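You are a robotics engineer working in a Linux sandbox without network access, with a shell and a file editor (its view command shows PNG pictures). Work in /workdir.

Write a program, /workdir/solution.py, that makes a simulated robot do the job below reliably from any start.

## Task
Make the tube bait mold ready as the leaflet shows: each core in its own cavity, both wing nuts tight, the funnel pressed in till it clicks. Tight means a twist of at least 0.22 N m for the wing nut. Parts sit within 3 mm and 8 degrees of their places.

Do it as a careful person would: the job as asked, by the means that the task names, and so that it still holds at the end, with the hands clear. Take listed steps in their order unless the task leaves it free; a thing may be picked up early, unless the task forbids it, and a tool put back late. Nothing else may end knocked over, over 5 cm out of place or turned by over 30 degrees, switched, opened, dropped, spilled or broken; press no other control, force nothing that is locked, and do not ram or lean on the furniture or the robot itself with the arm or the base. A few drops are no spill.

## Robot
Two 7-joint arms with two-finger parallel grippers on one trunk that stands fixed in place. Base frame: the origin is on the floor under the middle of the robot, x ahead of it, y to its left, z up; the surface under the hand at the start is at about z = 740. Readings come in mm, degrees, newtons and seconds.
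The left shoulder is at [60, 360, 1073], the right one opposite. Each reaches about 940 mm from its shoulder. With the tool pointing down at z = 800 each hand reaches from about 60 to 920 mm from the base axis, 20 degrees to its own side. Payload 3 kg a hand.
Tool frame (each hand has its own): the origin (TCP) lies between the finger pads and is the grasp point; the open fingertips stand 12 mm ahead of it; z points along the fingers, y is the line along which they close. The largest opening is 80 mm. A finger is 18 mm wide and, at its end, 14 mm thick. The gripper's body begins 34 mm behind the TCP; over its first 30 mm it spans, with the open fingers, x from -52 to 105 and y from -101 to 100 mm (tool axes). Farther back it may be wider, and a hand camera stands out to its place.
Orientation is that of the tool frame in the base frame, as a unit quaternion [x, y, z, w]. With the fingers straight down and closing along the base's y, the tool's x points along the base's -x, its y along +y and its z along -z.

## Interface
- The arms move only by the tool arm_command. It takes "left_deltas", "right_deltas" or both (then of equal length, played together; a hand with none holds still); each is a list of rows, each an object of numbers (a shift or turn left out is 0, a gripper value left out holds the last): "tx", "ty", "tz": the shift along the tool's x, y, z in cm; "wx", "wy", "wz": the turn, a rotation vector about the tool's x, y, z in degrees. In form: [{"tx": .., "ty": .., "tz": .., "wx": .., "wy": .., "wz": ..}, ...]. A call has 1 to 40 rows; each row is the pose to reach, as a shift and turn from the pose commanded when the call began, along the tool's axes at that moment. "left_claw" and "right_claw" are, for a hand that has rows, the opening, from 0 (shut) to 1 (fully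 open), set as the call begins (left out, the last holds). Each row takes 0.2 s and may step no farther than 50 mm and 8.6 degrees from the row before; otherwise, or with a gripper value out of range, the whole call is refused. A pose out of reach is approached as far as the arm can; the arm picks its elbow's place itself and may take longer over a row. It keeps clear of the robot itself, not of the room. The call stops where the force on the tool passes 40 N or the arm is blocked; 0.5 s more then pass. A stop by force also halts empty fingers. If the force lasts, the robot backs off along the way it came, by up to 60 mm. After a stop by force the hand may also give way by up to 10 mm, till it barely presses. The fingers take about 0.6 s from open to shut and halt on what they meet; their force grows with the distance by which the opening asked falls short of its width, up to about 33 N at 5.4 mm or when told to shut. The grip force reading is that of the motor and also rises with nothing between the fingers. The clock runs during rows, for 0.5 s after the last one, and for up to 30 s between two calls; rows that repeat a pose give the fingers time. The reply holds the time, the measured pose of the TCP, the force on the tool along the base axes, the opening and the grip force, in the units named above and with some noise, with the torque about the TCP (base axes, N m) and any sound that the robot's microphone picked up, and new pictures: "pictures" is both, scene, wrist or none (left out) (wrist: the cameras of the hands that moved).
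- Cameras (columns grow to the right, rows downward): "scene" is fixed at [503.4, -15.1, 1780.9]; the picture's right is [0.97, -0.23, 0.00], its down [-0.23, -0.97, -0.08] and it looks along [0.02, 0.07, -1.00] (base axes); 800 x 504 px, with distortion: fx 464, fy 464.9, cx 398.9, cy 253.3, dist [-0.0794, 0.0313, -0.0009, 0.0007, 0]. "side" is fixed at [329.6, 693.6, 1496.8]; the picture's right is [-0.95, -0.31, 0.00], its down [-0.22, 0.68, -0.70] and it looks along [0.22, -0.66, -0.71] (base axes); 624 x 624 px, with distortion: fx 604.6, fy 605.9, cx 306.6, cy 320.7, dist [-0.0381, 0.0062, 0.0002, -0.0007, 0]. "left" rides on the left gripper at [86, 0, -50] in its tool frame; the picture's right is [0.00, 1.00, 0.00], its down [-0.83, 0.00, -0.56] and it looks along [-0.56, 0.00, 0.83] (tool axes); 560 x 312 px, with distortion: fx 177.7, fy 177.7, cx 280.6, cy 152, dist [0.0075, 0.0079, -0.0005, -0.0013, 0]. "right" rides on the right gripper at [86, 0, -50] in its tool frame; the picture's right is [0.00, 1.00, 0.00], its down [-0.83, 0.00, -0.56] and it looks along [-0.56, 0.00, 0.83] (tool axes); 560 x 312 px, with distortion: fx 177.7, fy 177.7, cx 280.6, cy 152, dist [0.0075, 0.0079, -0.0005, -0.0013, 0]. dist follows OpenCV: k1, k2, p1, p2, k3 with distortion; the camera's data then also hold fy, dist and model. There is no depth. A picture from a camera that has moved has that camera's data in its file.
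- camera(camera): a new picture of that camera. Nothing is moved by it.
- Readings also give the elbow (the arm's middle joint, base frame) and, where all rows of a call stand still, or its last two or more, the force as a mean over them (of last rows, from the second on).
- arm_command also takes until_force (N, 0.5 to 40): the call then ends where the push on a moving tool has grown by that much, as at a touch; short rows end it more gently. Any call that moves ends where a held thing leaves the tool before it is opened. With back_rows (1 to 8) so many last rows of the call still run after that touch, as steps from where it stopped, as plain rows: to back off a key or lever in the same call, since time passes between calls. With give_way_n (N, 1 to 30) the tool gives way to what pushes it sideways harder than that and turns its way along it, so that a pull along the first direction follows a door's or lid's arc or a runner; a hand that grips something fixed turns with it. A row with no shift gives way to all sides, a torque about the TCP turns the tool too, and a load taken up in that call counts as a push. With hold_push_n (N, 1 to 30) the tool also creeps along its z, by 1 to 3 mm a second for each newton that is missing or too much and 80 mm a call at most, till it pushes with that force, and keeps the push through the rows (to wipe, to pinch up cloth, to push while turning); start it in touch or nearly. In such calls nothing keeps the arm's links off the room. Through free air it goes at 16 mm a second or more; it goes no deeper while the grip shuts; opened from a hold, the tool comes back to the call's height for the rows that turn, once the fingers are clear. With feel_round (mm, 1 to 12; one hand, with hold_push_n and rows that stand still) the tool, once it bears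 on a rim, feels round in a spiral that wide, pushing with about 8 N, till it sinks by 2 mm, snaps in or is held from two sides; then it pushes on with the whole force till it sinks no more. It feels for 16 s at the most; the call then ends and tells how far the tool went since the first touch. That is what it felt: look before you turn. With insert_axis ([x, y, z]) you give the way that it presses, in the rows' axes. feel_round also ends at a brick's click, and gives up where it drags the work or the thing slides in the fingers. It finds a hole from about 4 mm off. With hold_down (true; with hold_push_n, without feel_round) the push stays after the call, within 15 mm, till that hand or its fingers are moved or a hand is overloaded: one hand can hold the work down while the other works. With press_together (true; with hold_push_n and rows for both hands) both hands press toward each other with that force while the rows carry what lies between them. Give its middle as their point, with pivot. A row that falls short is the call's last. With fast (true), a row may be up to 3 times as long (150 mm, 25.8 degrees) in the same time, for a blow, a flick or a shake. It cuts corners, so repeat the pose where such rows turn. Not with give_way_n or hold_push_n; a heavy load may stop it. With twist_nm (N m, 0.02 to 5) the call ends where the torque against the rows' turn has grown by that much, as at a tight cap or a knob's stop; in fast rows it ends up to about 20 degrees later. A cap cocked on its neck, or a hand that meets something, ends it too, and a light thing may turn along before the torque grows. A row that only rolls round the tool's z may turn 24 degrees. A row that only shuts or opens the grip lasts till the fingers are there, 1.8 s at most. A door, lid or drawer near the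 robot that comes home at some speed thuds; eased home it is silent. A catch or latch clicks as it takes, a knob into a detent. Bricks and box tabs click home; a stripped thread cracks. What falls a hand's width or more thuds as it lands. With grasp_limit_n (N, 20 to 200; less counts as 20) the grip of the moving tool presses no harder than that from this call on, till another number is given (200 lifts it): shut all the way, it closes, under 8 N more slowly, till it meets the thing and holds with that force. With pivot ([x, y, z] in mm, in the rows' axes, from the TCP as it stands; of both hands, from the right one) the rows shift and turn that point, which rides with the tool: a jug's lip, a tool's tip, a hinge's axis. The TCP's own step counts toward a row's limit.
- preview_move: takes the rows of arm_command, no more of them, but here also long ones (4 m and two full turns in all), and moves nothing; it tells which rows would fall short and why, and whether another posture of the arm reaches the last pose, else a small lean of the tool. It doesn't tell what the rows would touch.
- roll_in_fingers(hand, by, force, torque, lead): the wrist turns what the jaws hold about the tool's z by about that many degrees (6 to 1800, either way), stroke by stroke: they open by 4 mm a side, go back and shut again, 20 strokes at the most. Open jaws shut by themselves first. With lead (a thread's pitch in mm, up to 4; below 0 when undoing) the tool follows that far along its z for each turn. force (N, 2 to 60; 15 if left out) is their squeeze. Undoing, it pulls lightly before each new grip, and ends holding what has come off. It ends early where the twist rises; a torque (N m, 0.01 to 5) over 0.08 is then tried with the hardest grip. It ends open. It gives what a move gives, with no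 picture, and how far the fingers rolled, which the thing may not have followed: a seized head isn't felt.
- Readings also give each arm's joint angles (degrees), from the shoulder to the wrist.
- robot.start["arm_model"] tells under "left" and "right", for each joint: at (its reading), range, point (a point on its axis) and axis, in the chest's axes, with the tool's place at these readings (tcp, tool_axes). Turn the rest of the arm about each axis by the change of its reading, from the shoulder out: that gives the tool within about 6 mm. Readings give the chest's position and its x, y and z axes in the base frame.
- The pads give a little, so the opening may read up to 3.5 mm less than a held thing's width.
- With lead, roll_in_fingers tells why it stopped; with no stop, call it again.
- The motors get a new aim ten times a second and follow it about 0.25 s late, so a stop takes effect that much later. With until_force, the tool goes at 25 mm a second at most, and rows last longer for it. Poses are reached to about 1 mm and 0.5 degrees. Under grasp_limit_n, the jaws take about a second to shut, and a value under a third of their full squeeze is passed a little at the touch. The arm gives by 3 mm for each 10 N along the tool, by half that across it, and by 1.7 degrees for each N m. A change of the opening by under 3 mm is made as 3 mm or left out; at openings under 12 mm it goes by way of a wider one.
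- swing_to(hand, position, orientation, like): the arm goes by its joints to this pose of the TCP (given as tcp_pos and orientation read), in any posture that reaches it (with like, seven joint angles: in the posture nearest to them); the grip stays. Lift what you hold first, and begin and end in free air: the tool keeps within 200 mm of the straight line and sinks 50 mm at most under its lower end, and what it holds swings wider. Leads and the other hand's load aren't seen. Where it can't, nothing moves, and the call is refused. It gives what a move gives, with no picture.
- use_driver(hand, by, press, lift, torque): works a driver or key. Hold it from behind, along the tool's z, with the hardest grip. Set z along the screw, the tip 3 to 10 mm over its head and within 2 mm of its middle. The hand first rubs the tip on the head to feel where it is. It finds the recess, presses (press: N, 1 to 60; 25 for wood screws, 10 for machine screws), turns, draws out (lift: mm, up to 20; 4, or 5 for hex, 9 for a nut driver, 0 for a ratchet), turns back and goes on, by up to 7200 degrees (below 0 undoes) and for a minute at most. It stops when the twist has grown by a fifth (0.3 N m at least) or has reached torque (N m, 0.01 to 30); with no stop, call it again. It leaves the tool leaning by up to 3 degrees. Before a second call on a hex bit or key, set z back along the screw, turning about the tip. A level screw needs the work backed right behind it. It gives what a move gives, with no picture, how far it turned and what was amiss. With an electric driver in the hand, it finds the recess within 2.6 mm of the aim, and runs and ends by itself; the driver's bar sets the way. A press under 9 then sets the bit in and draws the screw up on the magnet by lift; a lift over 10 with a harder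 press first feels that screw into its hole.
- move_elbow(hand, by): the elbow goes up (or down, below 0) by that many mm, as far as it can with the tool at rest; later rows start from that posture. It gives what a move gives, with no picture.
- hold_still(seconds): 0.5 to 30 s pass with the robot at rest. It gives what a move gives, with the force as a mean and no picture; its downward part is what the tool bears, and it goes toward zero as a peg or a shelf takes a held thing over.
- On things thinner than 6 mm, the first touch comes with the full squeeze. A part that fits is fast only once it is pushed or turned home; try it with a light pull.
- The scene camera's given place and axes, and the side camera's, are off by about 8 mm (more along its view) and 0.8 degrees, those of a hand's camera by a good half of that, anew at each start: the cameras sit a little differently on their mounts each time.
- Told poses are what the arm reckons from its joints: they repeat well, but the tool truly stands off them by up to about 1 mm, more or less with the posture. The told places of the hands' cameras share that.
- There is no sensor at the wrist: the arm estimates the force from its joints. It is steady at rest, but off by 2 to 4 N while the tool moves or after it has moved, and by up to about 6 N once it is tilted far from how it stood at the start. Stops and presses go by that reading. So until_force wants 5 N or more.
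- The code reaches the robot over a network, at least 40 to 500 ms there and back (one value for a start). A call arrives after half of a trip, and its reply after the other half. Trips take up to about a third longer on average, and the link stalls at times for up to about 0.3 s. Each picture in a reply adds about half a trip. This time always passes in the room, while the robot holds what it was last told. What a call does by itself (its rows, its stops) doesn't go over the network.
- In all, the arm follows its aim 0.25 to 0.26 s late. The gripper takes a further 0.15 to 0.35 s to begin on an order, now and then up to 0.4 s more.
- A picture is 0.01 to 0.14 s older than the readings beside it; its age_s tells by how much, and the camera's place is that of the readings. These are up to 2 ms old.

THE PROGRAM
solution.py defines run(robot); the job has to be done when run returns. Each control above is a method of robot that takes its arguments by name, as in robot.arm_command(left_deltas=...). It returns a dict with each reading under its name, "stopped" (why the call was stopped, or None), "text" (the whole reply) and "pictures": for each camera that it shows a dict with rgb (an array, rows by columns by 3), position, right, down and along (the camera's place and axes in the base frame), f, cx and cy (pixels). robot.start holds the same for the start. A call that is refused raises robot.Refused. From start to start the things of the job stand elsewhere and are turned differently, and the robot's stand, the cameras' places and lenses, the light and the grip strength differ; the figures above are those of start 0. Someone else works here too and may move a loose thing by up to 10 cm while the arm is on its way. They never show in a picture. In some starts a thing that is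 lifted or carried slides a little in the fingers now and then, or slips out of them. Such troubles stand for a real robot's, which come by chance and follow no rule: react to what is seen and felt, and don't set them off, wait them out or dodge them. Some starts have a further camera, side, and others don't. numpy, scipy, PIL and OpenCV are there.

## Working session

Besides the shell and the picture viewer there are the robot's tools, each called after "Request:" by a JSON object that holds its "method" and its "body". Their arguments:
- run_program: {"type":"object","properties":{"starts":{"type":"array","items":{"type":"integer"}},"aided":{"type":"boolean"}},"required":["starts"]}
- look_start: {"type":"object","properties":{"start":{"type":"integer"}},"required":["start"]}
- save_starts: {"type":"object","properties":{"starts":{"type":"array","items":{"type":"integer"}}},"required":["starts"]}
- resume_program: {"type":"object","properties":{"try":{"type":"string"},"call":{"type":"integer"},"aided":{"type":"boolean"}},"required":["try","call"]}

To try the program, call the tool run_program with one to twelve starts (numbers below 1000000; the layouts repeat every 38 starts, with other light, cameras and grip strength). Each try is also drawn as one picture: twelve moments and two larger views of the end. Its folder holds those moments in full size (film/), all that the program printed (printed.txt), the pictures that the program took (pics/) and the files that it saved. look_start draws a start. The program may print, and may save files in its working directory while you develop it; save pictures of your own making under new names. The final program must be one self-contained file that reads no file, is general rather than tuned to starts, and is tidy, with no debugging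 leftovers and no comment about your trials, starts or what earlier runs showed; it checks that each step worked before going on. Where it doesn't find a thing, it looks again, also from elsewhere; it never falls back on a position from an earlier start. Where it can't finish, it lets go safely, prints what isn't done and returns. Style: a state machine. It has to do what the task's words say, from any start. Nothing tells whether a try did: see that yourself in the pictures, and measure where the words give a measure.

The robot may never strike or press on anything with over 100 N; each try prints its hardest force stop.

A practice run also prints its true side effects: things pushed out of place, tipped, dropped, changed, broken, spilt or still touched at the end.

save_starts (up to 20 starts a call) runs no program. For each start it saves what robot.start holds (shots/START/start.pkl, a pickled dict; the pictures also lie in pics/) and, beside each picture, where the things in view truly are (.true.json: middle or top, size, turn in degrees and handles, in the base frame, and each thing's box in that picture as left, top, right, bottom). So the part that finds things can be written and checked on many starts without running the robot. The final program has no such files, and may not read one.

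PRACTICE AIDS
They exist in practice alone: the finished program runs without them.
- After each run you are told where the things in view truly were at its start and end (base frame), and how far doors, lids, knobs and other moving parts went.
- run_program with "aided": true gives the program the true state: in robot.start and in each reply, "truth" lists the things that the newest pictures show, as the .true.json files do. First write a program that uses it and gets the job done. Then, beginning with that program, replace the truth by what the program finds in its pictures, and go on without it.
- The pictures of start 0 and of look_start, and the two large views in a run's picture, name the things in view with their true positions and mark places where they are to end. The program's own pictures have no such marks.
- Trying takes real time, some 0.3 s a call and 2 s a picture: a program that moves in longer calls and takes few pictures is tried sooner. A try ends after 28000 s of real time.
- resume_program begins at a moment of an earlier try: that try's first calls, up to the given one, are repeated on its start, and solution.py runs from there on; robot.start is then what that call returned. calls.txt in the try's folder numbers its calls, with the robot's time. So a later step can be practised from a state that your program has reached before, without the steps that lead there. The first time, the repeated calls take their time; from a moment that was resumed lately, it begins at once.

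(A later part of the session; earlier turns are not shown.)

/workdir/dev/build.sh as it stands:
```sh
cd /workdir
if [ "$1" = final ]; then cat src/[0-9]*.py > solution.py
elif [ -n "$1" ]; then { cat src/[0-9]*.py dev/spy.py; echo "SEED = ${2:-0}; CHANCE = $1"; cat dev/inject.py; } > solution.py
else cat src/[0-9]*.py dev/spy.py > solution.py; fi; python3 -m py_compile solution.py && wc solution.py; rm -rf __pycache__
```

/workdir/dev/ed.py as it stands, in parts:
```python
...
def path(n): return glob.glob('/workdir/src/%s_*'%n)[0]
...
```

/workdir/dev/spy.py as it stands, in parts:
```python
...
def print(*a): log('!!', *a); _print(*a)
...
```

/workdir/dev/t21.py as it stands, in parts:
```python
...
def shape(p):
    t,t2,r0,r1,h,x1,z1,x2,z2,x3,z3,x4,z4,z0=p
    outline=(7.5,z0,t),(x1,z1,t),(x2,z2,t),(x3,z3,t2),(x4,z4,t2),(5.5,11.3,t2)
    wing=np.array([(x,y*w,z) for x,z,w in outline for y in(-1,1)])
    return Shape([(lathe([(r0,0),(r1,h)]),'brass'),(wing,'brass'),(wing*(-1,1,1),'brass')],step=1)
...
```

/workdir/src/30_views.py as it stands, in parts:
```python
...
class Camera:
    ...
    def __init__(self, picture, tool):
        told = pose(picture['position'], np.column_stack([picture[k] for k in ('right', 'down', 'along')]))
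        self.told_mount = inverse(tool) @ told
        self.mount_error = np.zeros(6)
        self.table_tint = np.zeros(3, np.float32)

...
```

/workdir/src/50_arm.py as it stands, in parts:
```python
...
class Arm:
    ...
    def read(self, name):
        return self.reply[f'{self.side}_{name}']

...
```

View /workdir/runs/028_start103/film.png

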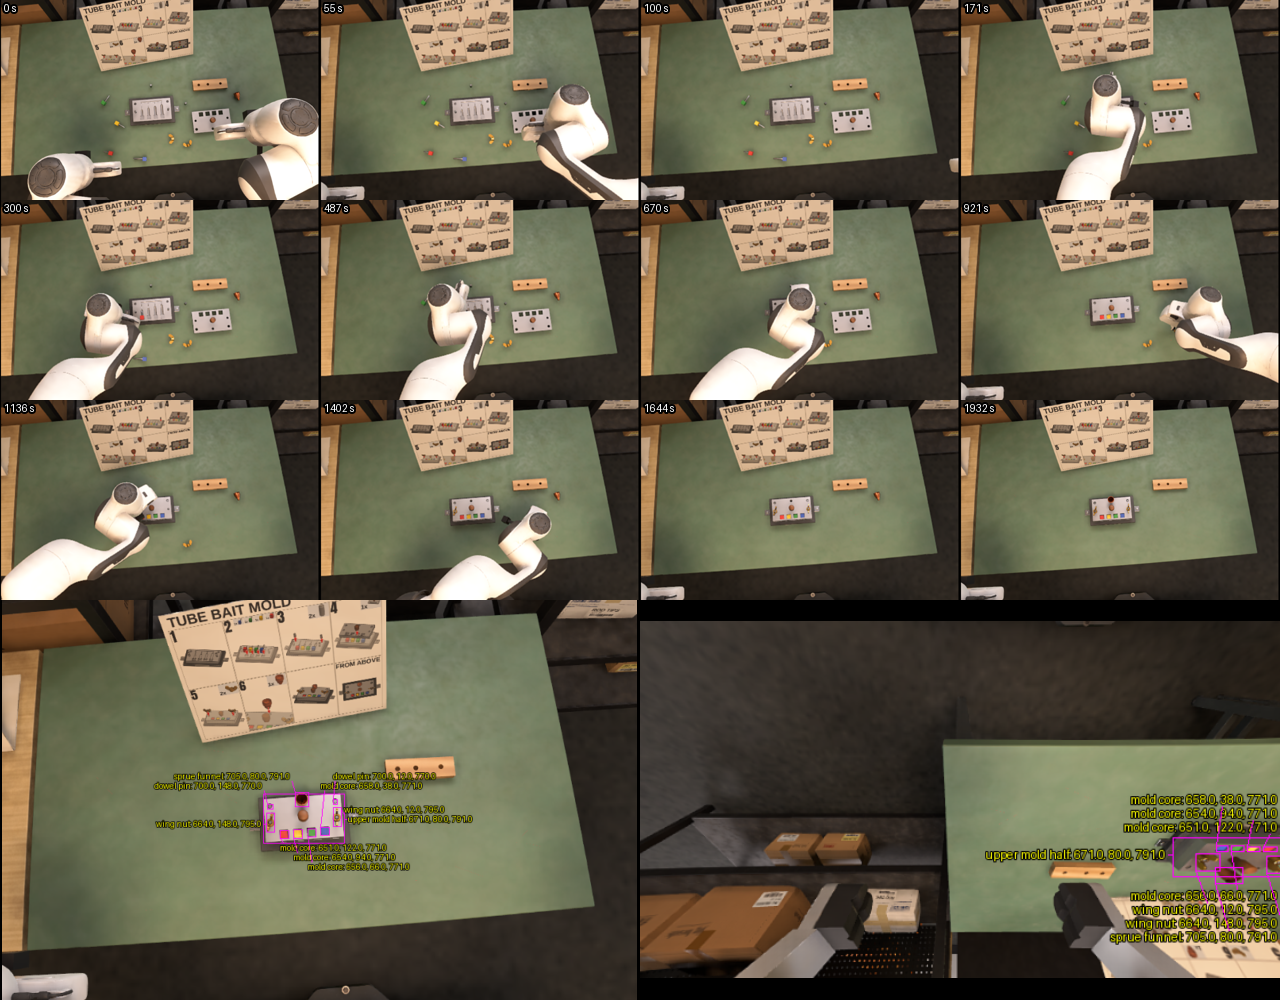

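Request:
{"method": "run_program", "body": {"starts": [108,109,110,111,112,113,114,115], "aided": false}}

```text
start 108: the program ran to its end; ended at 1518 s after 658 calls; force stops 0; side effects: none; picture: runs/029_start108/film.png
truly, at the start (base frame, mm): mold core middle [506.0, 39.0, 751.0], turned 38.0 degrees; mold core middle [573.0, 306.0, 751.0], turned -159.0 degrees; mold core middle [758.0, 333.0, 751.0], turned -91.0 degrees; mold core middle [657.0, 359.0, 751.0], turned -109.0 degrees; dowel pin middle [571.0, -222.0, 753.0], turned 42.0 degrees; dowel pin middle [583.0, 71.0, 753.0], turned -49.0 degrees; upper mold half middle [802.0, 89.0, 763.0], turned 99.0 degrees; wing nut middle [555.0, -97.0, 748.0], turned 151.0 degrees; wing nut middle [495.0, -47.0, 748.0], turned -95.0 degrees; sprue funnel middle [450.0, -158.0, 751.0], turned 150.0 degrees; pin rack middle [765.0, -180.0, 748.0], turned -90.0 degrees
truly, at the end (base frame, mm): mold core middle [651.0, 122.0, 771.0], turned -91.0 degrees; mold core middle [653.0, 94.0, 771.0], turned -91.0 degrees; mold core middle [656.0, 66.0, 771.0], turned -90.0 degrees; mold core middle [658.0, 38.0, 771.0], turned -90.0 degrees; dowel pin middle [700.0, 12.0, 770.0], turned -48.0 degrees; dowel pin middle [700.0, 149.0, 770.0], turned -138.0 degrees; upper mold half middle [671.0, 80.0, 791.0], turned -90.0 degrees; wing nut middle [664.0, 12.0, 795.0], turned 133.0 degrees; wing nut middle [664.0, 148.0, 795.0], turned -37.0 degrees; sprue funnel middle [705.0, 80.0, 791.0], turned 166.0 degrees
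first wing nut: it has slipped
first wing nut: it has slipped
The mold is ready.

start 109: the program ran to its end; ended at 1302 s after 550 calls; force stops 0; side effects: none; picture: runs/029_start109/film.png
truly, at the start (base frame, mm): mold core middle [522.0, 308.0, 751.0], turned -113.0 degrees; mold core middle [521.0, 414.0, 751.0], turned -8.0 degrees; mold core middle [609.0, 229.0, 751.0], turned -61.0 degrees; mold core middle [465.0, 21.0, 751.0], turned 157.0 degrees; dowel pin middle [679.0, -299.0, 753.0], turned -86.0 degrees; dowel pin middle [468.0, -85.0, 753.0], turned -76.0 degrees; upper mold half middle [563.0, -157.0, 763.0], turned -105.0 degrees; wing nut middle [447.0, 247.0, 748.0], turned 23.0 degrees; wing nut middle [398.0, -20.0, 748.0], turned 83.0 degrees; sprue funnel middle [723.0, -39.0, 751.0], turned 64.0 degrees; pin rack middle [665.0, -180.0, 748.0], turned -90.0 degrees; mold leaflet middle [890.0, 130.0, 873.0], turned -86.0 degrees
truly, at the end (base frame, mm): mold core middle [551.0, 122.0, 771.0], turned -91.0 degrees; mold core middle [553.0, 94.0, 771.0], turned -90.0 degrees; mold core middle [556.0, 66.0, 771.0], turned -90.0 degrees; mold core middle [558.0, 38.0, 771.0], turned -90.0 degrees; dowel pin middle [600.0, 12.0, 770.0], turned 93.0 degrees; dowel pin middle [600.0, 148.0, 770.0], turned -76.0 degrees; upper mold half middle [570.0, 81.0, 791.0], turned -90.0 degrees; wing nut middle [564.0, 148.0, 795.0], turned 135.0 degrees; wing nut middle [564.0, 12.0, 795.0], turned -42.0 degrees; sprue funnel middle [604.0, 80.0, 791.0], turned 34.0 degrees
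The mold is ready.

start 110: the program ran to its end; ended at 1777 s after 717 calls; force stops 0; side effects: none; picture: runs/029_start110/film.png
truly, at the start (base frame, mm): mold core middle [791.0, -207.0, 751.0], turned -163.0 degrees; mold core middle [723.0, 127.0, 751.0], turned 65.0 degrees; mold core middle [610.0, 182.0, 751.0], turned -67.0 degrees; mold core middle [544.0, 130.0, 751.0], turned -8.0 degrees; dowel pin middle [820.0, -50.0, 753.0], turned 29.0 degrees; dowel pin middle [529.0, -402.0, 753.0], turned 172.0 degrees; upper mold half middle [642.0, -278.0, 763.0], turned -70.0 degrees; wing nut middle [644.0, -36.0, 748.0], turned -72.0 degrees; wing nut middle [526.0, -344.0, 748.0], turned 117.0 degrees; sprue funnel middle [541.0, -222.0, 751.0], turned -76.0 degrees
truly, at the end (base frame, mm): mold core middle [701.0, -28.0, 771.0], turned -90.0 degrees; mold core middle [704.0, -56.0, 771.0], turned -90.0 degrees; mold core middle [706.0, -83.0, 771.0], turned -89.0 degrees; mold core middle [709.0, -111.0, 771.0], turned -89.0 degrees; dowel pin middle [750.0, -2.0, 770.0], turned 28.0 degrees; dowel pin middle [750.0, -137.0, 770.0], turned 10.0 degrees; upper mold half middle [721.0, -69.0, 791.0], turned -90.0 degrees; wing nut middle [714.0, -2.0, 795.0], turned 169.0 degrees; wing nut middle [714.0, -138.0, 795.0], turned -28.0 degrees; sprue funnel middle [755.0, -69.0, 791.0], turned 176.0 degrees
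second wing nut: it has slipped
funnel: it has slipped
The mold is ready.

start 111: the program ran to its end; ended at 1721 s after 679 calls; force stops 0; side effects: none; picture: runs/029_start111/film.png
truly, at the start (base frame, mm): mold core middle [742.0, 223.0, 751.0], turned 21.0 degrees; mold core middle [768.0, 360.0, 751.0], turned -12.0 degrees; mold core middle [589.0, 418.0, 751.0], turned 49.0 degrees; mold core middle [645.0, 196.0, 751.0], turned 150.0 degrees; dowel pin middle [738.0, -136.0, 753.0], turned 176.0 degrees; dowel pin middle [825.0, 71.0, 753.0], turned -5.0 degrees; upper mold half middle [579.0, 1.0, 763.0], turned -86.0 degrees; wing nut middle [598.0, -275.0, 748.0], turned 41.0 degrees; wing nut middle [741.0, -49.0, 748.0], turned -55.0 degrees; sprue funnel middle [589.0, -176.0, 751.0], turned -117.0 degrees; pin rack middle [815.0, -180.0, 748.0], turned -90.0 degrees
truly, at the end (base frame, mm): mold core middle [701.0, 122.0, 771.0], turned -90.0 degrees; mold core middle [703.0, 95.0, 771.0], turned -90.0 degrees; mold core middle [706.0, 67.0, 771.0], turned -90.0 degrees; mold core middle [708.0, 38.0, 771.0], turned -91.0 degrees; dowel pin middle [750.0, 148.0, 770.0], turned -110.0 degrees; upper mold half middle [721.0, 81.0, 791.0], turned -90.0 degrees; wing nut middle [714.0, 12.0, 795.0], turned 11.0 degrees; wing nut middle [714.0, 148.0, 795.0], turned -179.0 degrees; sprue funnel middle [755.0, 81.0, 791.0], turned -165.0 degrees
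second wing nut: it is not where it was seen
The mold is ready.

start 112: the program ran to its end; ended at 1580 s after 637 calls; force stops 0; side effects: none; picture: runs/029_start112/film.png
truly, at the start (base frame, mm): mold core middle [614.0, -135.0, 751.0], turned -96.0 degrees; mold core middle [889.0, 95.0, 751.0], turned 69.0 degrees; mold core middle [673.0, -42.0, 751.0], turned 166.0 degrees; mold core middle [711.0, 398.0, 751.0], turned -144.0 degrees; dowel pin middle [742.0, 81.0, 753.0], turned -2.0 degrees; dowel pin middle [646.0, -215.0, 753.0], turned -135.0 degrees; upper mold half middle [742.0, -288.0, 763.0], turned -85.0 degrees; wing nut middle [661.0, 77.0, 748.0], turned 144.0 degrees; wing nut middle [592.0, -255.0, 748.0], turned 3.0 degrees; sprue funnel middle [862.0, -395.0, 751.0], turned -172.0 degrees
truly, at the end (base frame, mm): mold core middle [751.0, 22.0, 771.0], turned -91.0 degrees; mold core middle [753.0, -6.0, 771.0], turned -90.0 degrees; mold core middle [756.0, -34.0, 771.0], turned -90.0 degrees; mold core middle [758.0, -62.0, 771.0], turned -90.0 degrees; dowel pin middle [800.0, 48.0, 770.0], turned 58.0 degrees; dowel pin middle [800.0, -88.0, 770.0], turned -45.0 degrees; upper mold half middle [771.0, -20.0, 791.0], turned -90.0 degrees; wing nut middle [764.0, 48.0, 795.0], turned -53.0 degrees; wing nut middle [764.0, -88.0, 795.0], turned 107.0 degrees; sprue funnel middle [805.0, -20.0, 791.0], turned 147.0 degrees
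The mold is ready.

start 113: the program ran to its end; ended at 1348 s after 606 calls; force stops 0; side effects: none; picture: runs/029_start113/film.png
truly, at the start (base frame, mm): mold core middle [549.0, 52.0, 751.0], turned 82.0 degrees; mold core middle [514.0, 360.0, 751.0], turned -176.0 degrees; mold core middle [544.0, 172.0, 751.0], turned 30.0 degrees; mold core middle [785.0, 152.0, 751.0], turned -50.0 degrees; dowel pin middle [911.0, -165.0, 753.0], turned 120.0 degrees; dowel pin middle [801.0, -362.0, 753.0], turned -172.0 degrees; upper mold half middle [570.0, -223.0, 763.0], turned -108.0 degrees; wing nut middle [566.0, -46.0, 748.0], turned -132.0 degrees; wing nut middle [543.0, 102.0, 748.0], turned 101.0 degrees; sprue funnel middle [765.0, -395.0, 751.0], turned -7.0 degrees; pin rack middle [765.0, -230.0, 748.0], turned -90.0 degrees
truly, at the end (base frame, mm): mold core middle [651.0, 72.0, 771.0], turned -90.0 degrees; mold core middle [654.0, 44.0, 771.0], turned -90.0 degrees; mold core middle [656.0, 16.0, 771.0], turned -90.0 degrees; mold core middle [658.0, -12.0, 771.0], turned -91.0 degrees; dowel pin middle [700.0, 98.0, 770.0], turned 119.0 degrees; dowel pin middle [700.0, -38.0, 770.0], turned -97.0 degrees; upper mold half middle [670.0, 30.0, 791.0], turned -90.0 degrees; wing nut middle [664.0, -38.0, 795.0], turned 168.0 degrees; wing nut middle [664.0, 98.0, 795.0], turned 176.0 degrees; sprue funnel middle [704.0, 30.0, 791.0], turned -162.0 degrees
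The mold is ready.

start 114: the program ran to its end; ended at 1566 s after 667 calls; force stops 0; side effects: none; picture: runs/029_start114/film.png
truly, at the start (base frame, mm): mold core middle [747.0, 138.0, 751.0], turned -3.0 degrees; mold core middle [671.0, 266.0, 751.0], turned -146.0 degrees; mold core middle [715.0, 84.0, 751.0], turned -67.0 degrees; mold core middle [676.0, 357.0, 751.0], turned 18.0 degrees; dowel pin middle [579.0, -48.0, 753.0], turned -130.0 degrees; dowel pin middle [357.0, -71.0, 753.0], turned -152.0 degrees; upper mold half middle [489.0, -163.0, 763.0], turned -174.0 degrees; wing nut middle [753.0, -127.0, 748.0], turned -39.0 degrees; wing nut middle [505.0, -6.0, 748.0], turned -158.0 degrees; sprue funnel middle [403.0, 118.0, 751.0], turned -116.0 degrees; pin rack middle [665.0, -130.0, 748.0], turned -90.0 degrees
truly, at the end (base frame, mm): mold core middle [551.0, 172.0, 771.0], turned -90.0 degrees; mold core middle [553.0, 144.0, 771.0], turned -90.0 degrees; mold core middle [556.0, 116.0, 771.0], turned -90.0 degrees; mold core middle [559.0, 88.0, 771.0], turned -90.0 degrees; dowel pin middle [600.0, 198.0, 770.0], turned -24.0 degrees; dowel pin middle [600.0, 62.0, 770.0], turned -137.0 degrees; upper mold half middle [570.0, 131.0, 791.0], turned -90.0 degrees; wing nut middle [564.0, 62.0, 795.0], turned -80.0 degrees; wing nut middle [564.0, 198.0, 795.0], turned -75.0 degrees; sprue funnel middle [604.0, 130.0, 791.0], turned 2.0 degrees
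The mold is ready.

start 115: the program ran to its end; ended at 3211 s after 1182 calls; force stops 0; side effects: none; picture: runs/029_start115/film.png
truly, at the start (base frame, mm): mold core middle [586.0, 87.0, 751.0], turned 17.0 degrees; mold core middle [627.0, 248.0, 751.0], turned -25.0 degrees; mold core middle [639.0, 95.0, 751.0], turned -22.0 degrees; mold core middle [564.0, 229.0, 751.0], turned -22.0 degrees; dowel pin middle [850.0, -351.0, 753.0], turned -157.0 degrees; dowel pin middle [736.0, -286.0, 753.0], turned -58.0 degrees; upper mold half middle [605.0, -317.0, 763.0], turned -70.0 degrees; wing nut middle [633.0, 5.0, 748.0], turned 35.0 degrees; wing nut middle [738.0, -443.0, 748.0], turned -149.0 degrees; sprue funnel middle [608.0, -57.0, 751.0], turned -15.0 degrees
truly, at the end (base frame, mm): mold core middle [701.0, -27.0, 771.0], turned -90.0 degrees; mold core middle [704.0, -56.0, 771.0], turned -90.0 degrees; mold core middle [706.0, -83.0, 771.0], turned -90.0 degrees; mold core middle [708.0, -112.0, 771.0], turned -90.0 degrees; dowel pin middle [750.0, -137.0, 770.0], turned -133.0 degrees; dowel pin middle [750.0, -1.0, 770.0], turned 3.0 degrees; upper mold half middle [720.0, -70.0, 791.0], turned -90.0 degrees; wing nut middle [714.0, -2.0, 795.0], turned -21.0 degrees; wing nut middle [714.0, -138.0, 795.0], turned 159.0 degrees; sprue funnel middle [754.0, -70.0, 791.0], turned -178.0 degrees
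blue core: it has slipped
second dowel pin: it is not where it was seen
second dowel pin: it is not where it was seen
second dowel pin: it is not where it was seen
second dowel pin: it is not where it was seen
second dowel pin: it is not where it was seen
second dowel pin: it is not where it was seen
second dowel pin: it is not where it was seen
The mold is ready.
```

```bash
cd /workdir && ls runs/029_start111/pics | tail -8; ls runs/029_start111/film; ls runs/029_start115/pics | wc -l; ls runs/029_start115/pics | head -5; cat dev/runlib.py
```

```text
720_right.json
720_right.png
726_right.json
726_right.png
736_right.json
736_right.png
738_right.json
738_right.png
00_0s.png
01_55s.png
02_91s.png
03_165s.png
04_268s.png
05_420s.png
06_583s.png
07_852s.png
08_1001s.png
09_1241s.png
10_1454s.png
11_1721s.png
612
000_left.json
000_left.png
000_right.json
000_right.png
000_scene.json
exec(open('/workdir/dev/lib.py').read())
KINDS={k.name:k for k in CORES+[PIN,LID,NUT,FUNNEL,MOLD,CLOSED_MOLD,RACK,LEAFLET]}
def load_run(path):
    import os
    fs=sorted((f for f in glob.glob(path+'/pics/*.png') if '/000_' not in f),key=lambda f:int(os.path.basename(f).split('_')[0]))
    V={};F=[];f=open(path+'/pics.pkl','rb')
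    while True:
        try: e=pickle.load(f)
        except Exception: break
        if 'fit' in e: F.append(e); continue
        p=dict(e['pic']); p['rgb']=cv2.imread(fs[e['n']])[...,::-1].copy() if p['rgb'] is None else cv2.imdecode(p['rgb'],1)
        c=Camera.__new__(Camera); c.told_mount=e['told']; c.mount_error=e['err']; c.table_tint=e['tint']
        v=View(p,c,e['tool'],e['opening']); v.truth=e['truth']; v.e=e; v.n=e['n']; V[e['n']]=v
    last={}
    for v in V.values(): last[v.e['side']]=v.camera
    for v in V.values(): v.camera=last[v.e['side']]
    return V,F
def crop(v,point,r=30,sc=5,items=()):
    im=draw(v,items,sc,crop=False) if items else cv2.resize(v.picture['rgb'],None,fx=sc,fy=sc,interpolation=cv2.INTER_CUBIC)
    p=np.round(v.project(np.array(point,float))).astype(int); im=np.pad(im,((r*sc,r*sc),(r*sc,r*sc),(0,0)))
    p=np.clip(p,0,(559,311)); return im[p[1]*sc:(p[1]+2*r)*sc,p[0]*sc:(p[0]+2*r)*sc]
def tile(ims,cols,name='a'):
    h=max(i.shape[0] for i in ims); w=max(i.shape[1] for i in ims); rows=-(-len(ims)//cols)
    S=np.zeros((rows*h,cols*w,3),np.uint8)
    for k,i in enumerate(ims): S[k//cols*h:k//cols*h+i.shape[0],k%cols*w:k%cols*w+i.shape[1]]=i
    cv2.imwrite('/workdir/view/%s.png'%name,S[...,::-1])
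def surveys(V,F):
    """lists of views that each FIND used"""
    out=[];cur=[];prev=None
    for n in sorted(V):
        s=V[n].e['state']
        if s in('survey','calibrate'):
            cur.append(V[n])
        elif cur: out.append(cur);cur=[]
    if cur: out.append(cur)
    return out
def fit_things(F,upto,names):
    T={}
    for e in F:
        if max(e['views'] or [0])>upto: break
        if e['kind'] in names and e['fit'] in('leaflet','slab','judge'): T[e['kind']]=Thing(KINDS[e['kind']],e['pose'],e['q'])
    return T
```

View /workdir/runs/029_start111/film.png

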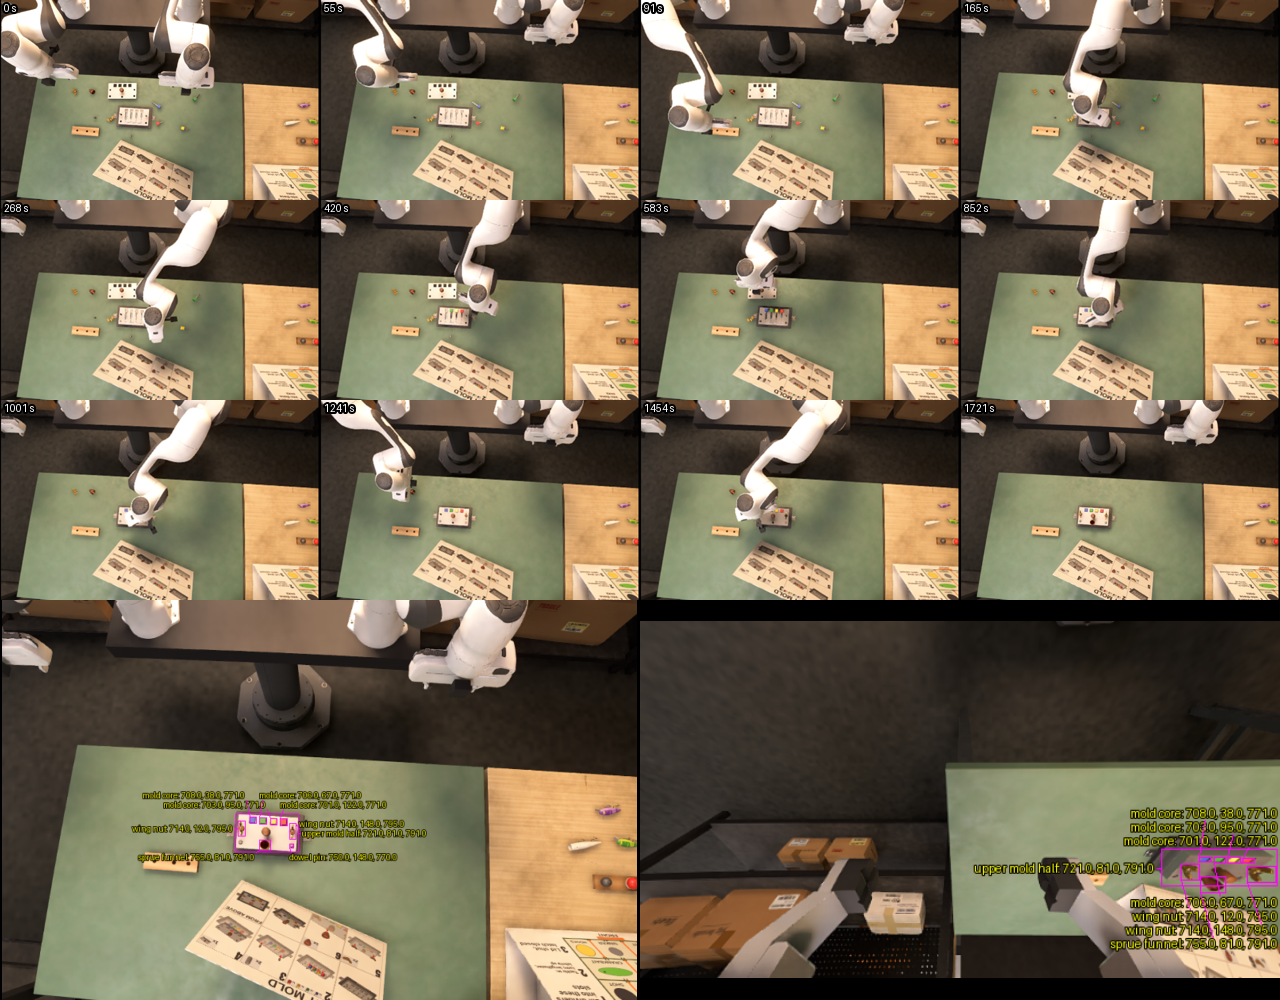

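View /workdir/runs/029_start115/film.png

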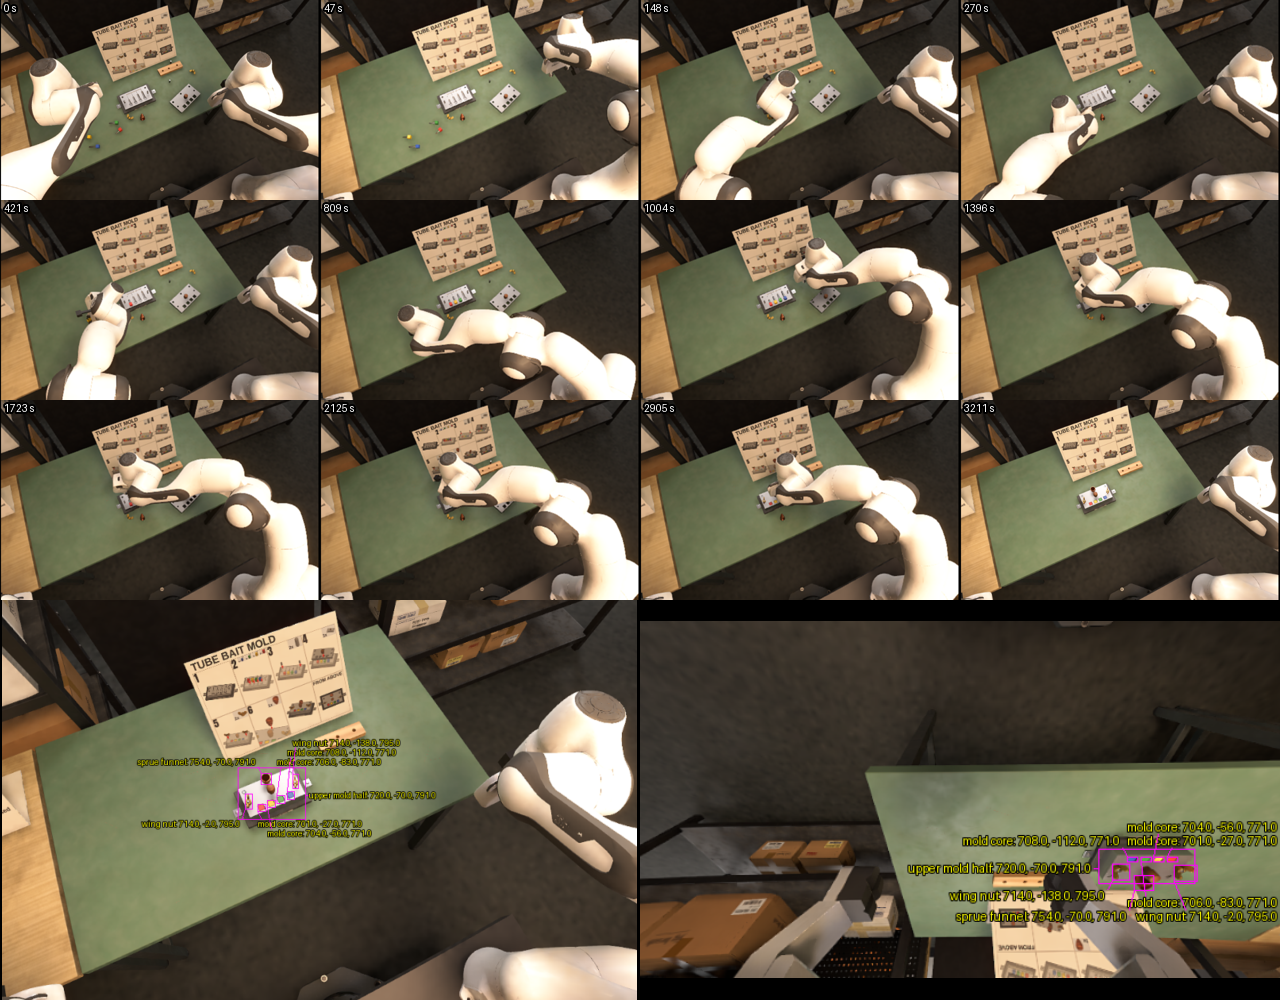

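```bash
cd /workdir && cat runs/029_start111/pics/738_right.json | tr -d ' \n' | cut -c1-700; echo; cat > dev/plain.py <<'E'
import json,glob,os,cv2,numpy as np
def load(run):
    out=[]
    for f in sorted(glob.glob(run+'/pics/*.json'),key=lambda f:int(os.path.basename(f).split('_')[0])):
        if '/000_' in f: continue
        j=json.load(open(f)); j['file']=f[:-5]+'.png'; j['n']=os.path.basename(f)[:-5]; out.append(j)
    return out
def proj(j,p):
    d=np.array(p,float)-j['position']; z=d@j['along']
    return np.array([d@j['right'],d@j['down']])/z*j['f']+(j['cx'],j['cy']),np.linalg.norm(d) if z>0 else 1e9
def cut(j,p,r=25,sc=4):
    im=cv2.imread(j['file']); px,d=proj(j,p); x,y=np.round(px).astype(int)
    if not(0<=x<560 and 0<=y<312): return None
    im=np.pad(im,((r,r),(r,r),(0,0)))[y:y+2*r,x:x+2*r]; im=cv2.resize(im,None,fx=sc,fy=sc,interpolation=cv2.INTER_CUBIC)
    cv2.putText(im,'%s %d'%(j['n'][:-4],d),(2,12),0,.45,(0,255,255)); return im
def tile(ims,cols,name='a'):
    h=max(i.shape[0] for i in ims); w=max(i.shape[1] for i in ims); rows=-(-len(ims)//cols)
    S=np.zeros((rows*h,cols*w,3),np.uint8)
    for k,i in enumerate(ims): S[k//cols*h:k//cols*h+i.shape[0],k%cols*w:k%cols*w+i.shape[1]]=i
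    cv2.imwrite('/workdir/view/%s.png'%name,S)
E
python3 - <<'E'
exec(open('/workdir/dev/plain.py').read())
J=load('/workdir/runs/029_start111')
ims=[cut(j,(750,12,780),25,3) for j in J if proj(j,(750,12,780))[1]<200]
ims=[i for i in ims if i is not None]
print(len(ims)); tile(ims[8:40],8,'a')
J=load('/workdir/runs/029_start115')
ims=[cut(j,(850,-351,753),20,3) for j in J if proj(j,(850,-351,753))[1]<420]
ims=[i for i in ims if i is not None]
print(len(ims)); tile(ims[:80],10,'b')
E
```

```text
{"position":[701.6,-33.8,857.1],"right":[-0.9849,0.1728,0.0001],"down":[0.1084,0.6174,0.7791],"along":[0.1347,0.7674,-0.6269],"f":177.7,"cx":280.6,"cy":152.0,"fy":177.7,"dist":[0.0075,0.0079,-0.0005,-0.0013,0],"model":"radial","age_s":0.045}

42
104
```

View /workdir/view/a.png

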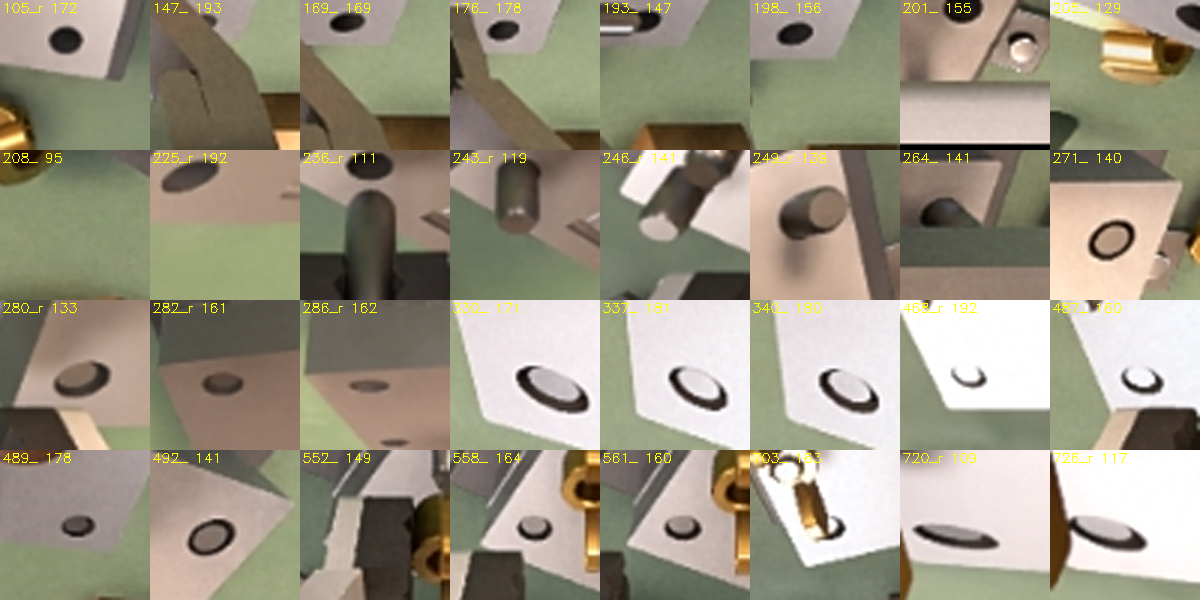

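View /workdir/view/b.png

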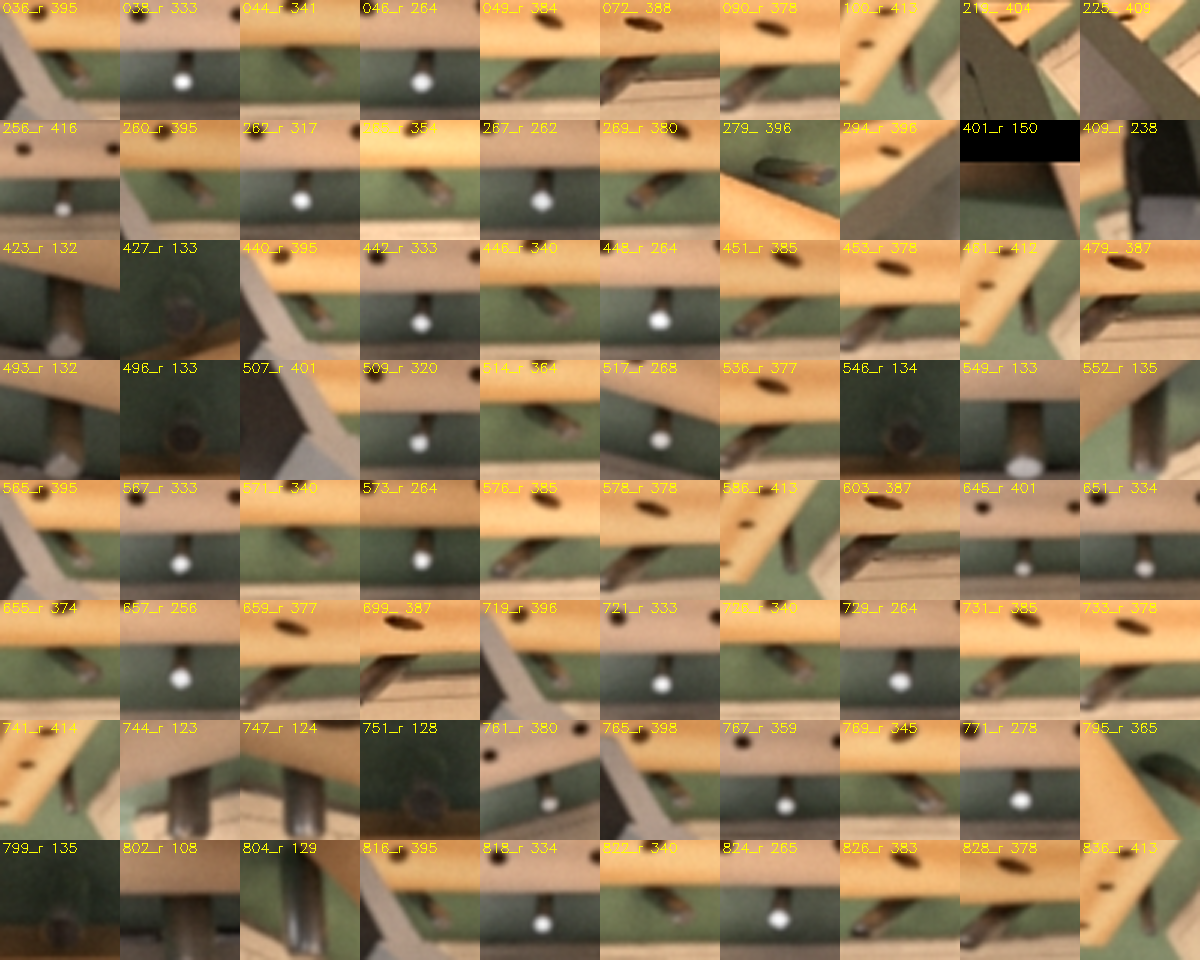

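```bash
cd /workdir && cp solution.py dev/final_028.py && sh dev/build.sh
```

```text
  2091  12415 103189 solution.py
```

Request:
{"method": "run_program", "body": {"starts": [115,116,117,118,119,120,121,122], "aided": true}}

```text
start 115: the program ran to its end; ended at 1589 s after 644 calls; force stops 0; side effects: none; picture: runs/030_start115/film.png
truly, at the start (base frame, mm): mold core middle [586.0, 87.0, 751.0], turned 17.0 degrees; mold core middle [627.0, 248.0, 751.0], turned -25.0 degrees; mold core middle [639.0, 95.0, 751.0], turned -22.0 degrees; mold core middle [564.0, 229.0, 751.0], turned -22.0 degrees; dowel pin middle [850.0, -351.0, 753.0], turned -157.0 degrees; dowel pin middle [736.0, -286.0, 753.0], turned -58.0 degrees; upper mold half middle [605.0, -317.0, 763.0], turned -70.0 degrees; wing nut middle [633.0, 5.0, 748.0], turned 35.0 degrees; wing nut middle [738.0, -443.0, 748.0], turned -149.0 degrees; sprue funnel middle [608.0, -57.0, 751.0], turned -15.0 degrees
truly, at the end (base frame, mm): mold core middle [701.0, -28.0, 771.0], turned -92.0 degrees; mold core middle [704.0, -56.0, 771.0], turned -90.0 degrees; mold core middle [706.0, -83.0, 771.0], turned -88.0 degrees; mold core middle [708.0, -111.0, 771.0], turned -88.0 degrees; dowel pin middle [750.0, -138.0, 770.0], turned -60.0 degrees; dowel pin middle [750.0, -2.0, 770.0], turned 3.0 degrees; upper mold half middle [720.0, -70.0, 791.0], turned -90.0 degrees; wing nut middle [714.0, -2.0, 795.0], turned -16.0 degrees; wing nut middle [714.0, -138.0, 795.0], turned 144.0 degrees; sprue funnel middle [754.0, -70.0, 791.0], turned -179.0 degrees
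second dowel pin: it is not where it was seen
The mold is ready.

start 116: the program ran to its end; ended at 1527 s after 568 calls; force stops 0; side effects: none; picture: runs/030_start116/film.png
truly, at the start (base frame, mm): mold core middle [623.0, 319.0, 751.0], turned -77.0 degrees; mold core middle [601.0, 264.0, 751.0], turned -52.0 degrees; mold core middle [775.0, 220.0, 751.0], turned -106.0 degrees; mold core middle [748.0, 319.0, 751.0], turned 161.0 degrees; dowel pin middle [722.0, -353.0, 753.0], turned 180.0 degrees; dowel pin middle [722.0, -145.0, 753.0], turned -117.0 degrees; upper mold half middle [637.0, -190.0, 763.0], turned -88.0 degrees; wing nut middle [573.0, 74.0, 748.0], turned 95.0 degrees; wing nut middle [542.0, -166.0, 748.0], turned -140.0 degrees; sprue funnel middle [841.0, -189.0, 751.0], turned -95.0 degrees; pin rack middle [765.0, -230.0, 748.0], turned -90.0 degrees
truly, at the end (base frame, mm): mold core middle [651.0, 72.0, 771.0], turned -90.0 degrees; mold core middle [654.0, 44.0, 771.0], turned -91.0 degrees; mold core middle [656.0, 16.0, 771.0], turned -91.0 degrees; mold core middle [659.0, -12.0, 771.0], turned -90.0 degrees; dowel pin middle [700.0, -38.0, 770.0], turned -15.0 degrees; dowel pin middle [700.0, 98.0, 770.0], turned -12.0 degrees; upper mold half middle [670.0, 30.0, 791.0], turned -90.0 degrees; wing nut middle [664.0, 98.0, 795.0], turned 170.0 degrees; wing nut middle [664.0, -38.0, 795.0], turned -8.0 degrees; sprue funnel middle [704.0, 30.0, 791.0], turned 176.0 degrees
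The mold is ready.

start 117: the program ran to its end; ended at 1537 s after 617 calls; force stops 0; side effects: none; picture: runs/030_start117/film.png
truly, at the start (base frame, mm): mold core middle [514.0, 57.0, 751.0], turned -7.0 degrees; mold core middle [636.0, 237.0, 751.0], turned 101.0 degrees; mold core middle [711.0, 154.0, 751.0], turned 23.0 degrees; mold core middle [490.0, -11.0, 751.0], turned -19.0 degrees; dowel pin middle [670.0, -212.0, 753.0], turned 124.0 degrees; dowel pin middle [481.0, -66.0, 753.0], turned 152.0 degrees; upper mold half middle [611.0, -352.0, 763.0], turned -92.0 degrees; wing nut middle [448.0, -311.0, 748.0], turned 178.0 degrees; wing nut middle [463.0, -494.0, 748.0], turned -178.0 degrees; sprue funnel middle [530.0, -422.0, 751.0], turned -8.0 degrees; pin rack middle [715.0, -330.0, 748.0], turned -90.0 degrees
truly, at the end (base frame, mm): mold core middle [601.0, -28.0, 771.0], turned -90.0 degrees; mold core middle [603.0, -56.0, 771.0], turned -90.0 degrees; mold core middle [606.0, -83.0, 771.0], turned -88.0 degrees; mold core middle [609.0, -112.0, 771.0], turned -90.0 degrees; dowel pin middle [650.0, -138.0, 770.0], turned 123.0 degrees; dowel pin middle [650.0, -2.0, 770.0], turned -75.0 degrees; upper mold half middle [620.0, -70.0, 791.0], turned -90.0 degrees; wing nut middle [614.0, -2.0, 795.0], turned -30.0 degrees; wing nut middle [614.0, -138.0, 795.0], turned 150.0 degrees; sprue funnel middle [654.0, -71.0, 791.0], turned 175.0 degrees
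The mold is ready.

start 118: the program ran to its end; ended at 1834 s after 672 calls; force stops 0; side effects: none; picture: runs/030_start118/film.png
truly, at the start (base frame, mm): mold core middle [692.0, 246.0, 751.0], turned 171.0 degrees; mold core middle [688.0, 388.0, 751.0], turned -73.0 degrees; mold core middle [827.0, 76.0, 751.0], turned -59.0 degrees; mold core middle [616.0, -10.0, 751.0], turned -158.0 degrees; dowel pin middle [781.0, -164.0, 753.0], turned 132.0 degrees; dowel pin middle [597.0, -134.0, 753.0], turned -74.0 degrees; upper mold half middle [655.0, -271.0, 763.0], turned -116.0 degrees; wing nut middle [578.0, 89.0, 748.0], turned -159.0 degrees; wing nut middle [560.0, -46.0, 748.0], turned 102.0 degrees; sprue funnel middle [839.0, -118.0, 751.0], turned 15.0 degrees; pin rack middle [815.0, -280.0, 748.0], turned -90.0 degrees
truly, at the end (base frame, mm): mold core middle [701.0, 22.0, 771.0], turned -90.0 degrees; mold core middle [704.0, -6.0, 771.0], turned -91.0 degrees; mold core middle [706.0, -34.0, 771.0], turned -90.0 degrees; mold core middle [708.0, -62.0, 771.0], turned -91.0 degrees; dowel pin middle [750.0, 48.0, 770.0], turned 113.0 degrees; dowel pin middle [750.0, -88.0, 770.0], turned -148.0 degrees; upper mold half middle [721.0, -20.0, 791.0], turned -90.0 degrees; wing nut middle [714.0, 48.0, 795.0], turned -22.0 degrees; wing nut middle [714.0, -88.0, 795.0], turned -23.0 degrees; sprue funnel middle [755.0, -20.0, 791.0], turned -163.0 degrees
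yellow core: it is not where it was seen
The mold is ready.

start 119: the program ran to its end; ended at 1339 s after 542 calls; force stops 0; side effects: none; picture: runs/030_start119/film.png
truly, at the start (base frame, mm): mold core middle [603.0, 262.0, 751.0], turned -98.0 degrees; mold core middle [479.0, 496.0, 751.0], turned -94.0 degrees; mold core middle [456.0, 302.0, 751.0], turned -153.0 degrees; mold core middle [561.0, 460.0, 751.0], turned -180.0 degrees; dowel pin middle [461.0, 139.0, 753.0], turned 11.0 degrees; dowel pin middle [710.0, -61.0, 753.0], turned 65.0 degrees; upper mold half middle [535.0, -122.0, 763.0], turned -65.0 degrees; wing nut middle [550.0, 329.0, 748.0], turned -15.0 degrees; wing nut middle [479.0, 66.0, 748.0], turned -76.0 degrees; sprue funnel middle [639.0, -125.0, 751.0], turned -79.0 degrees; pin rack middle [715.0, -180.0, 748.0], turned -90.0 degrees
truly, at the end (base frame, mm): mold core middle [601.0, 122.0, 771.0], turned -91.0 degrees; mold core middle [604.0, 94.0, 771.0], turned -90.0 degrees; mold core middle [606.0, 66.0, 771.0], turned -90.0 degrees; mold core middle [608.0, 38.0, 771.0], turned -90.0 degrees; dowel pin middle [650.0, 148.0, 770.0], turned -77.0 degrees; dowel pin middle [650.0, 12.0, 770.0], turned 37.0 degrees; upper mold half middle [620.0, 81.0, 791.0], turned -90.0 degrees; wing nut middle [614.0, 12.0, 795.0], turned -39.0 degrees; wing nut middle [614.0, 148.0, 795.0], turned -38.0 degrees; sprue funnel middle [654.0, 81.0, 791.0], turned 9.0 degrees
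The mold is ready.

start 120: the program ran to its end; ended at 1629 s after 683 calls; force stops 1, the hardest at 40 N; side effects: none; picture: runs/030_start120/film.png
truly, at the start (base frame, mm): mold core middle [714.0, 111.0, 751.0], turned -23.0 degrees; mold core middle [683.0, 278.0, 751.0], turned 95.0 degrees; mold core middle [619.0, 207.0, 751.0], turned -32.0 degrees; mold core middle [441.0, 89.0, 751.0], turned -80.0 degrees; dowel pin middle [617.0, 130.0, 753.0], turned -138.0 degrees; dowel pin middle [789.0, -334.0, 753.0], turned -49.0 degrees; upper mold half middle [539.0, -184.0, 763.0], turned 58.0 degrees; wing nut middle [759.0, -110.0, 748.0], turned -136.0 degrees; wing nut middle [378.0, 100.0, 748.0], turned -61.0 degrees; sprue funnel middle [414.0, -38.0, 751.0], turned 153.0 degrees; pin rack middle [665.0, -230.0, 748.0], turned -90.0 degrees
truly, at the end (base frame, mm): mold core middle [551.0, 72.0, 771.0], turned -88.0 degrees; mold core middle [553.0, 44.0, 771.0], turned -90.0 degrees; mold core middle [556.0, 16.0, 771.0], turned -89.0 degrees; mold core middle [558.0, -12.0, 771.0], turned -90.0 degrees; dowel pin middle [600.0, 98.0, 770.0], turned -34.0 degrees; dowel pin middle [600.0, -38.0, 770.0], turned 69.0 degrees; upper mold half middle [571.0, 30.0, 791.0], turned -90.0 degrees; wing nut middle [564.0, -38.0, 795.0], turned -74.0 degrees; wing nut middle [564.0, 98.0, 795.0], turned -179.0 degrees; sprue funnel middle [605.0, 30.0, 791.0], turned 33.0 degrees
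second dowel pin: it has slipped
The mold is ready.

start 121: the program ran to its end; ended at 1582 s after 653 calls; force stops 0; side effects: none; picture: runs/030_start121/film.png
truly, at the start (base frame, mm): mold core middle [717.0, 202.0, 751.0], turned -150.0 degrees; mold core middle [529.0, 111.0, 751.0], turned 159.0 degrees; mold core middle [772.0, 12.0, 751.0], turned -113.0 degrees; mold core middle [511.0, 328.0, 751.0], turned -108.0 degrees; dowel pin middle [785.0, -166.0, 753.0], turned 65.0 degrees; dowel pin middle [470.0, -170.0, 753.0], turned 64.0 degrees; upper mold half middle [564.0, -230.0, 763.0], turned -80.0 degrees; wing nut middle [494.0, -77.0, 748.0], turned 176.0 degrees; wing nut middle [429.0, -228.0, 748.0], turned 67.0 degrees; sprue funnel middle [793.0, -287.0, 751.0], turned -74.0 degrees; pin rack middle [715.0, -280.0, 748.0], turned -90.0 degrees; mold leaflet middle [926.0, 71.0, 873.0], turned -92.0 degrees
truly, at the end (base frame, mm): mold core middle [601.0, 22.0, 771.0], turned -90.0 degrees; mold core middle [604.0, -6.0, 771.0], turned -91.0 degrees; mold core middle [606.0, -33.0, 771.0], turned -88.0 degrees; mold core middle [609.0, -62.0, 771.0], turned -91.0 degrees; dowel pin middle [650.0, 48.0, 770.0], turned -149.0 degrees; dowel pin middle [650.0, -88.0, 770.0], turned -145.0 degrees; upper mold half middle [621.0, -20.0, 791.0], turned -90.0 degrees; wing nut middle [614.0, 48.0, 795.0], turned -37.0 degrees; wing nut middle [614.0, -88.0, 795.0], turned 149.0 degrees; sprue funnel middle [655.0, -20.0, 791.0], turned 180.0 degrees
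green core: it is not where it was seen
The mold is ready.

start 122: the program ran to its end; ended at 1481 s after 609 calls; force stops 0; side effects: none; picture: runs/030_start122/film.png
truly, at the start (base frame, mm): mold core middle [514.0, 220.0, 751.0], turned -147.0 degrees; mold core middle [797.0, 212.0, 751.0], turned -150.0 degrees; mold core middle [611.0, 328.0, 751.0], turned -171.0 degrees; mold core middle [477.0, 131.0, 751.0], turned 31.0 degrees; dowel pin middle [811.0, -32.0, 753.0], turned -136.0 degrees; dowel pin middle [481.0, -223.0, 753.0], turned -166.0 degrees; upper mold half middle [573.0, -343.0, 763.0], turned -113.0 degrees; wing nut middle [449.0, -88.0, 748.0], turned -8.0 degrees; wing nut middle [446.0, -295.0, 748.0], turned 89.0 degrees; sprue funnel middle [760.0, -165.0, 751.0], turned 149.0 degrees; pin rack middle [715.0, -280.0, 748.0], turned -90.0 degrees
truly, at the end (base frame, mm): mold core middle [601.0, 22.0, 771.0], turned -91.0 degrees; mold core middle [604.0, -6.0, 771.0], turned -91.0 degrees; mold core middle [606.0, -34.0, 771.0], turned -89.0 degrees; mold core middle [608.0, -62.0, 771.0], turned -90.0 degrees; dowel pin middle [650.0, 49.0, 770.0], turned -16.0 degrees; dowel pin middle [650.0, -88.0, 770.0], turned 59.0 degrees; upper mold half middle [621.0, -20.0, 791.0], turned -90.0 degrees; wing nut middle [614.0, 48.0, 795.0], turned 176.0 degrees; wing nut middle [614.0, -88.0, 795.0], turned -15.0 degrees; sprue funnel middle [655.0, -20.0, 791.0], turned -161.0 degrees
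red core: it is not where it was seen
The mold is ready.
```

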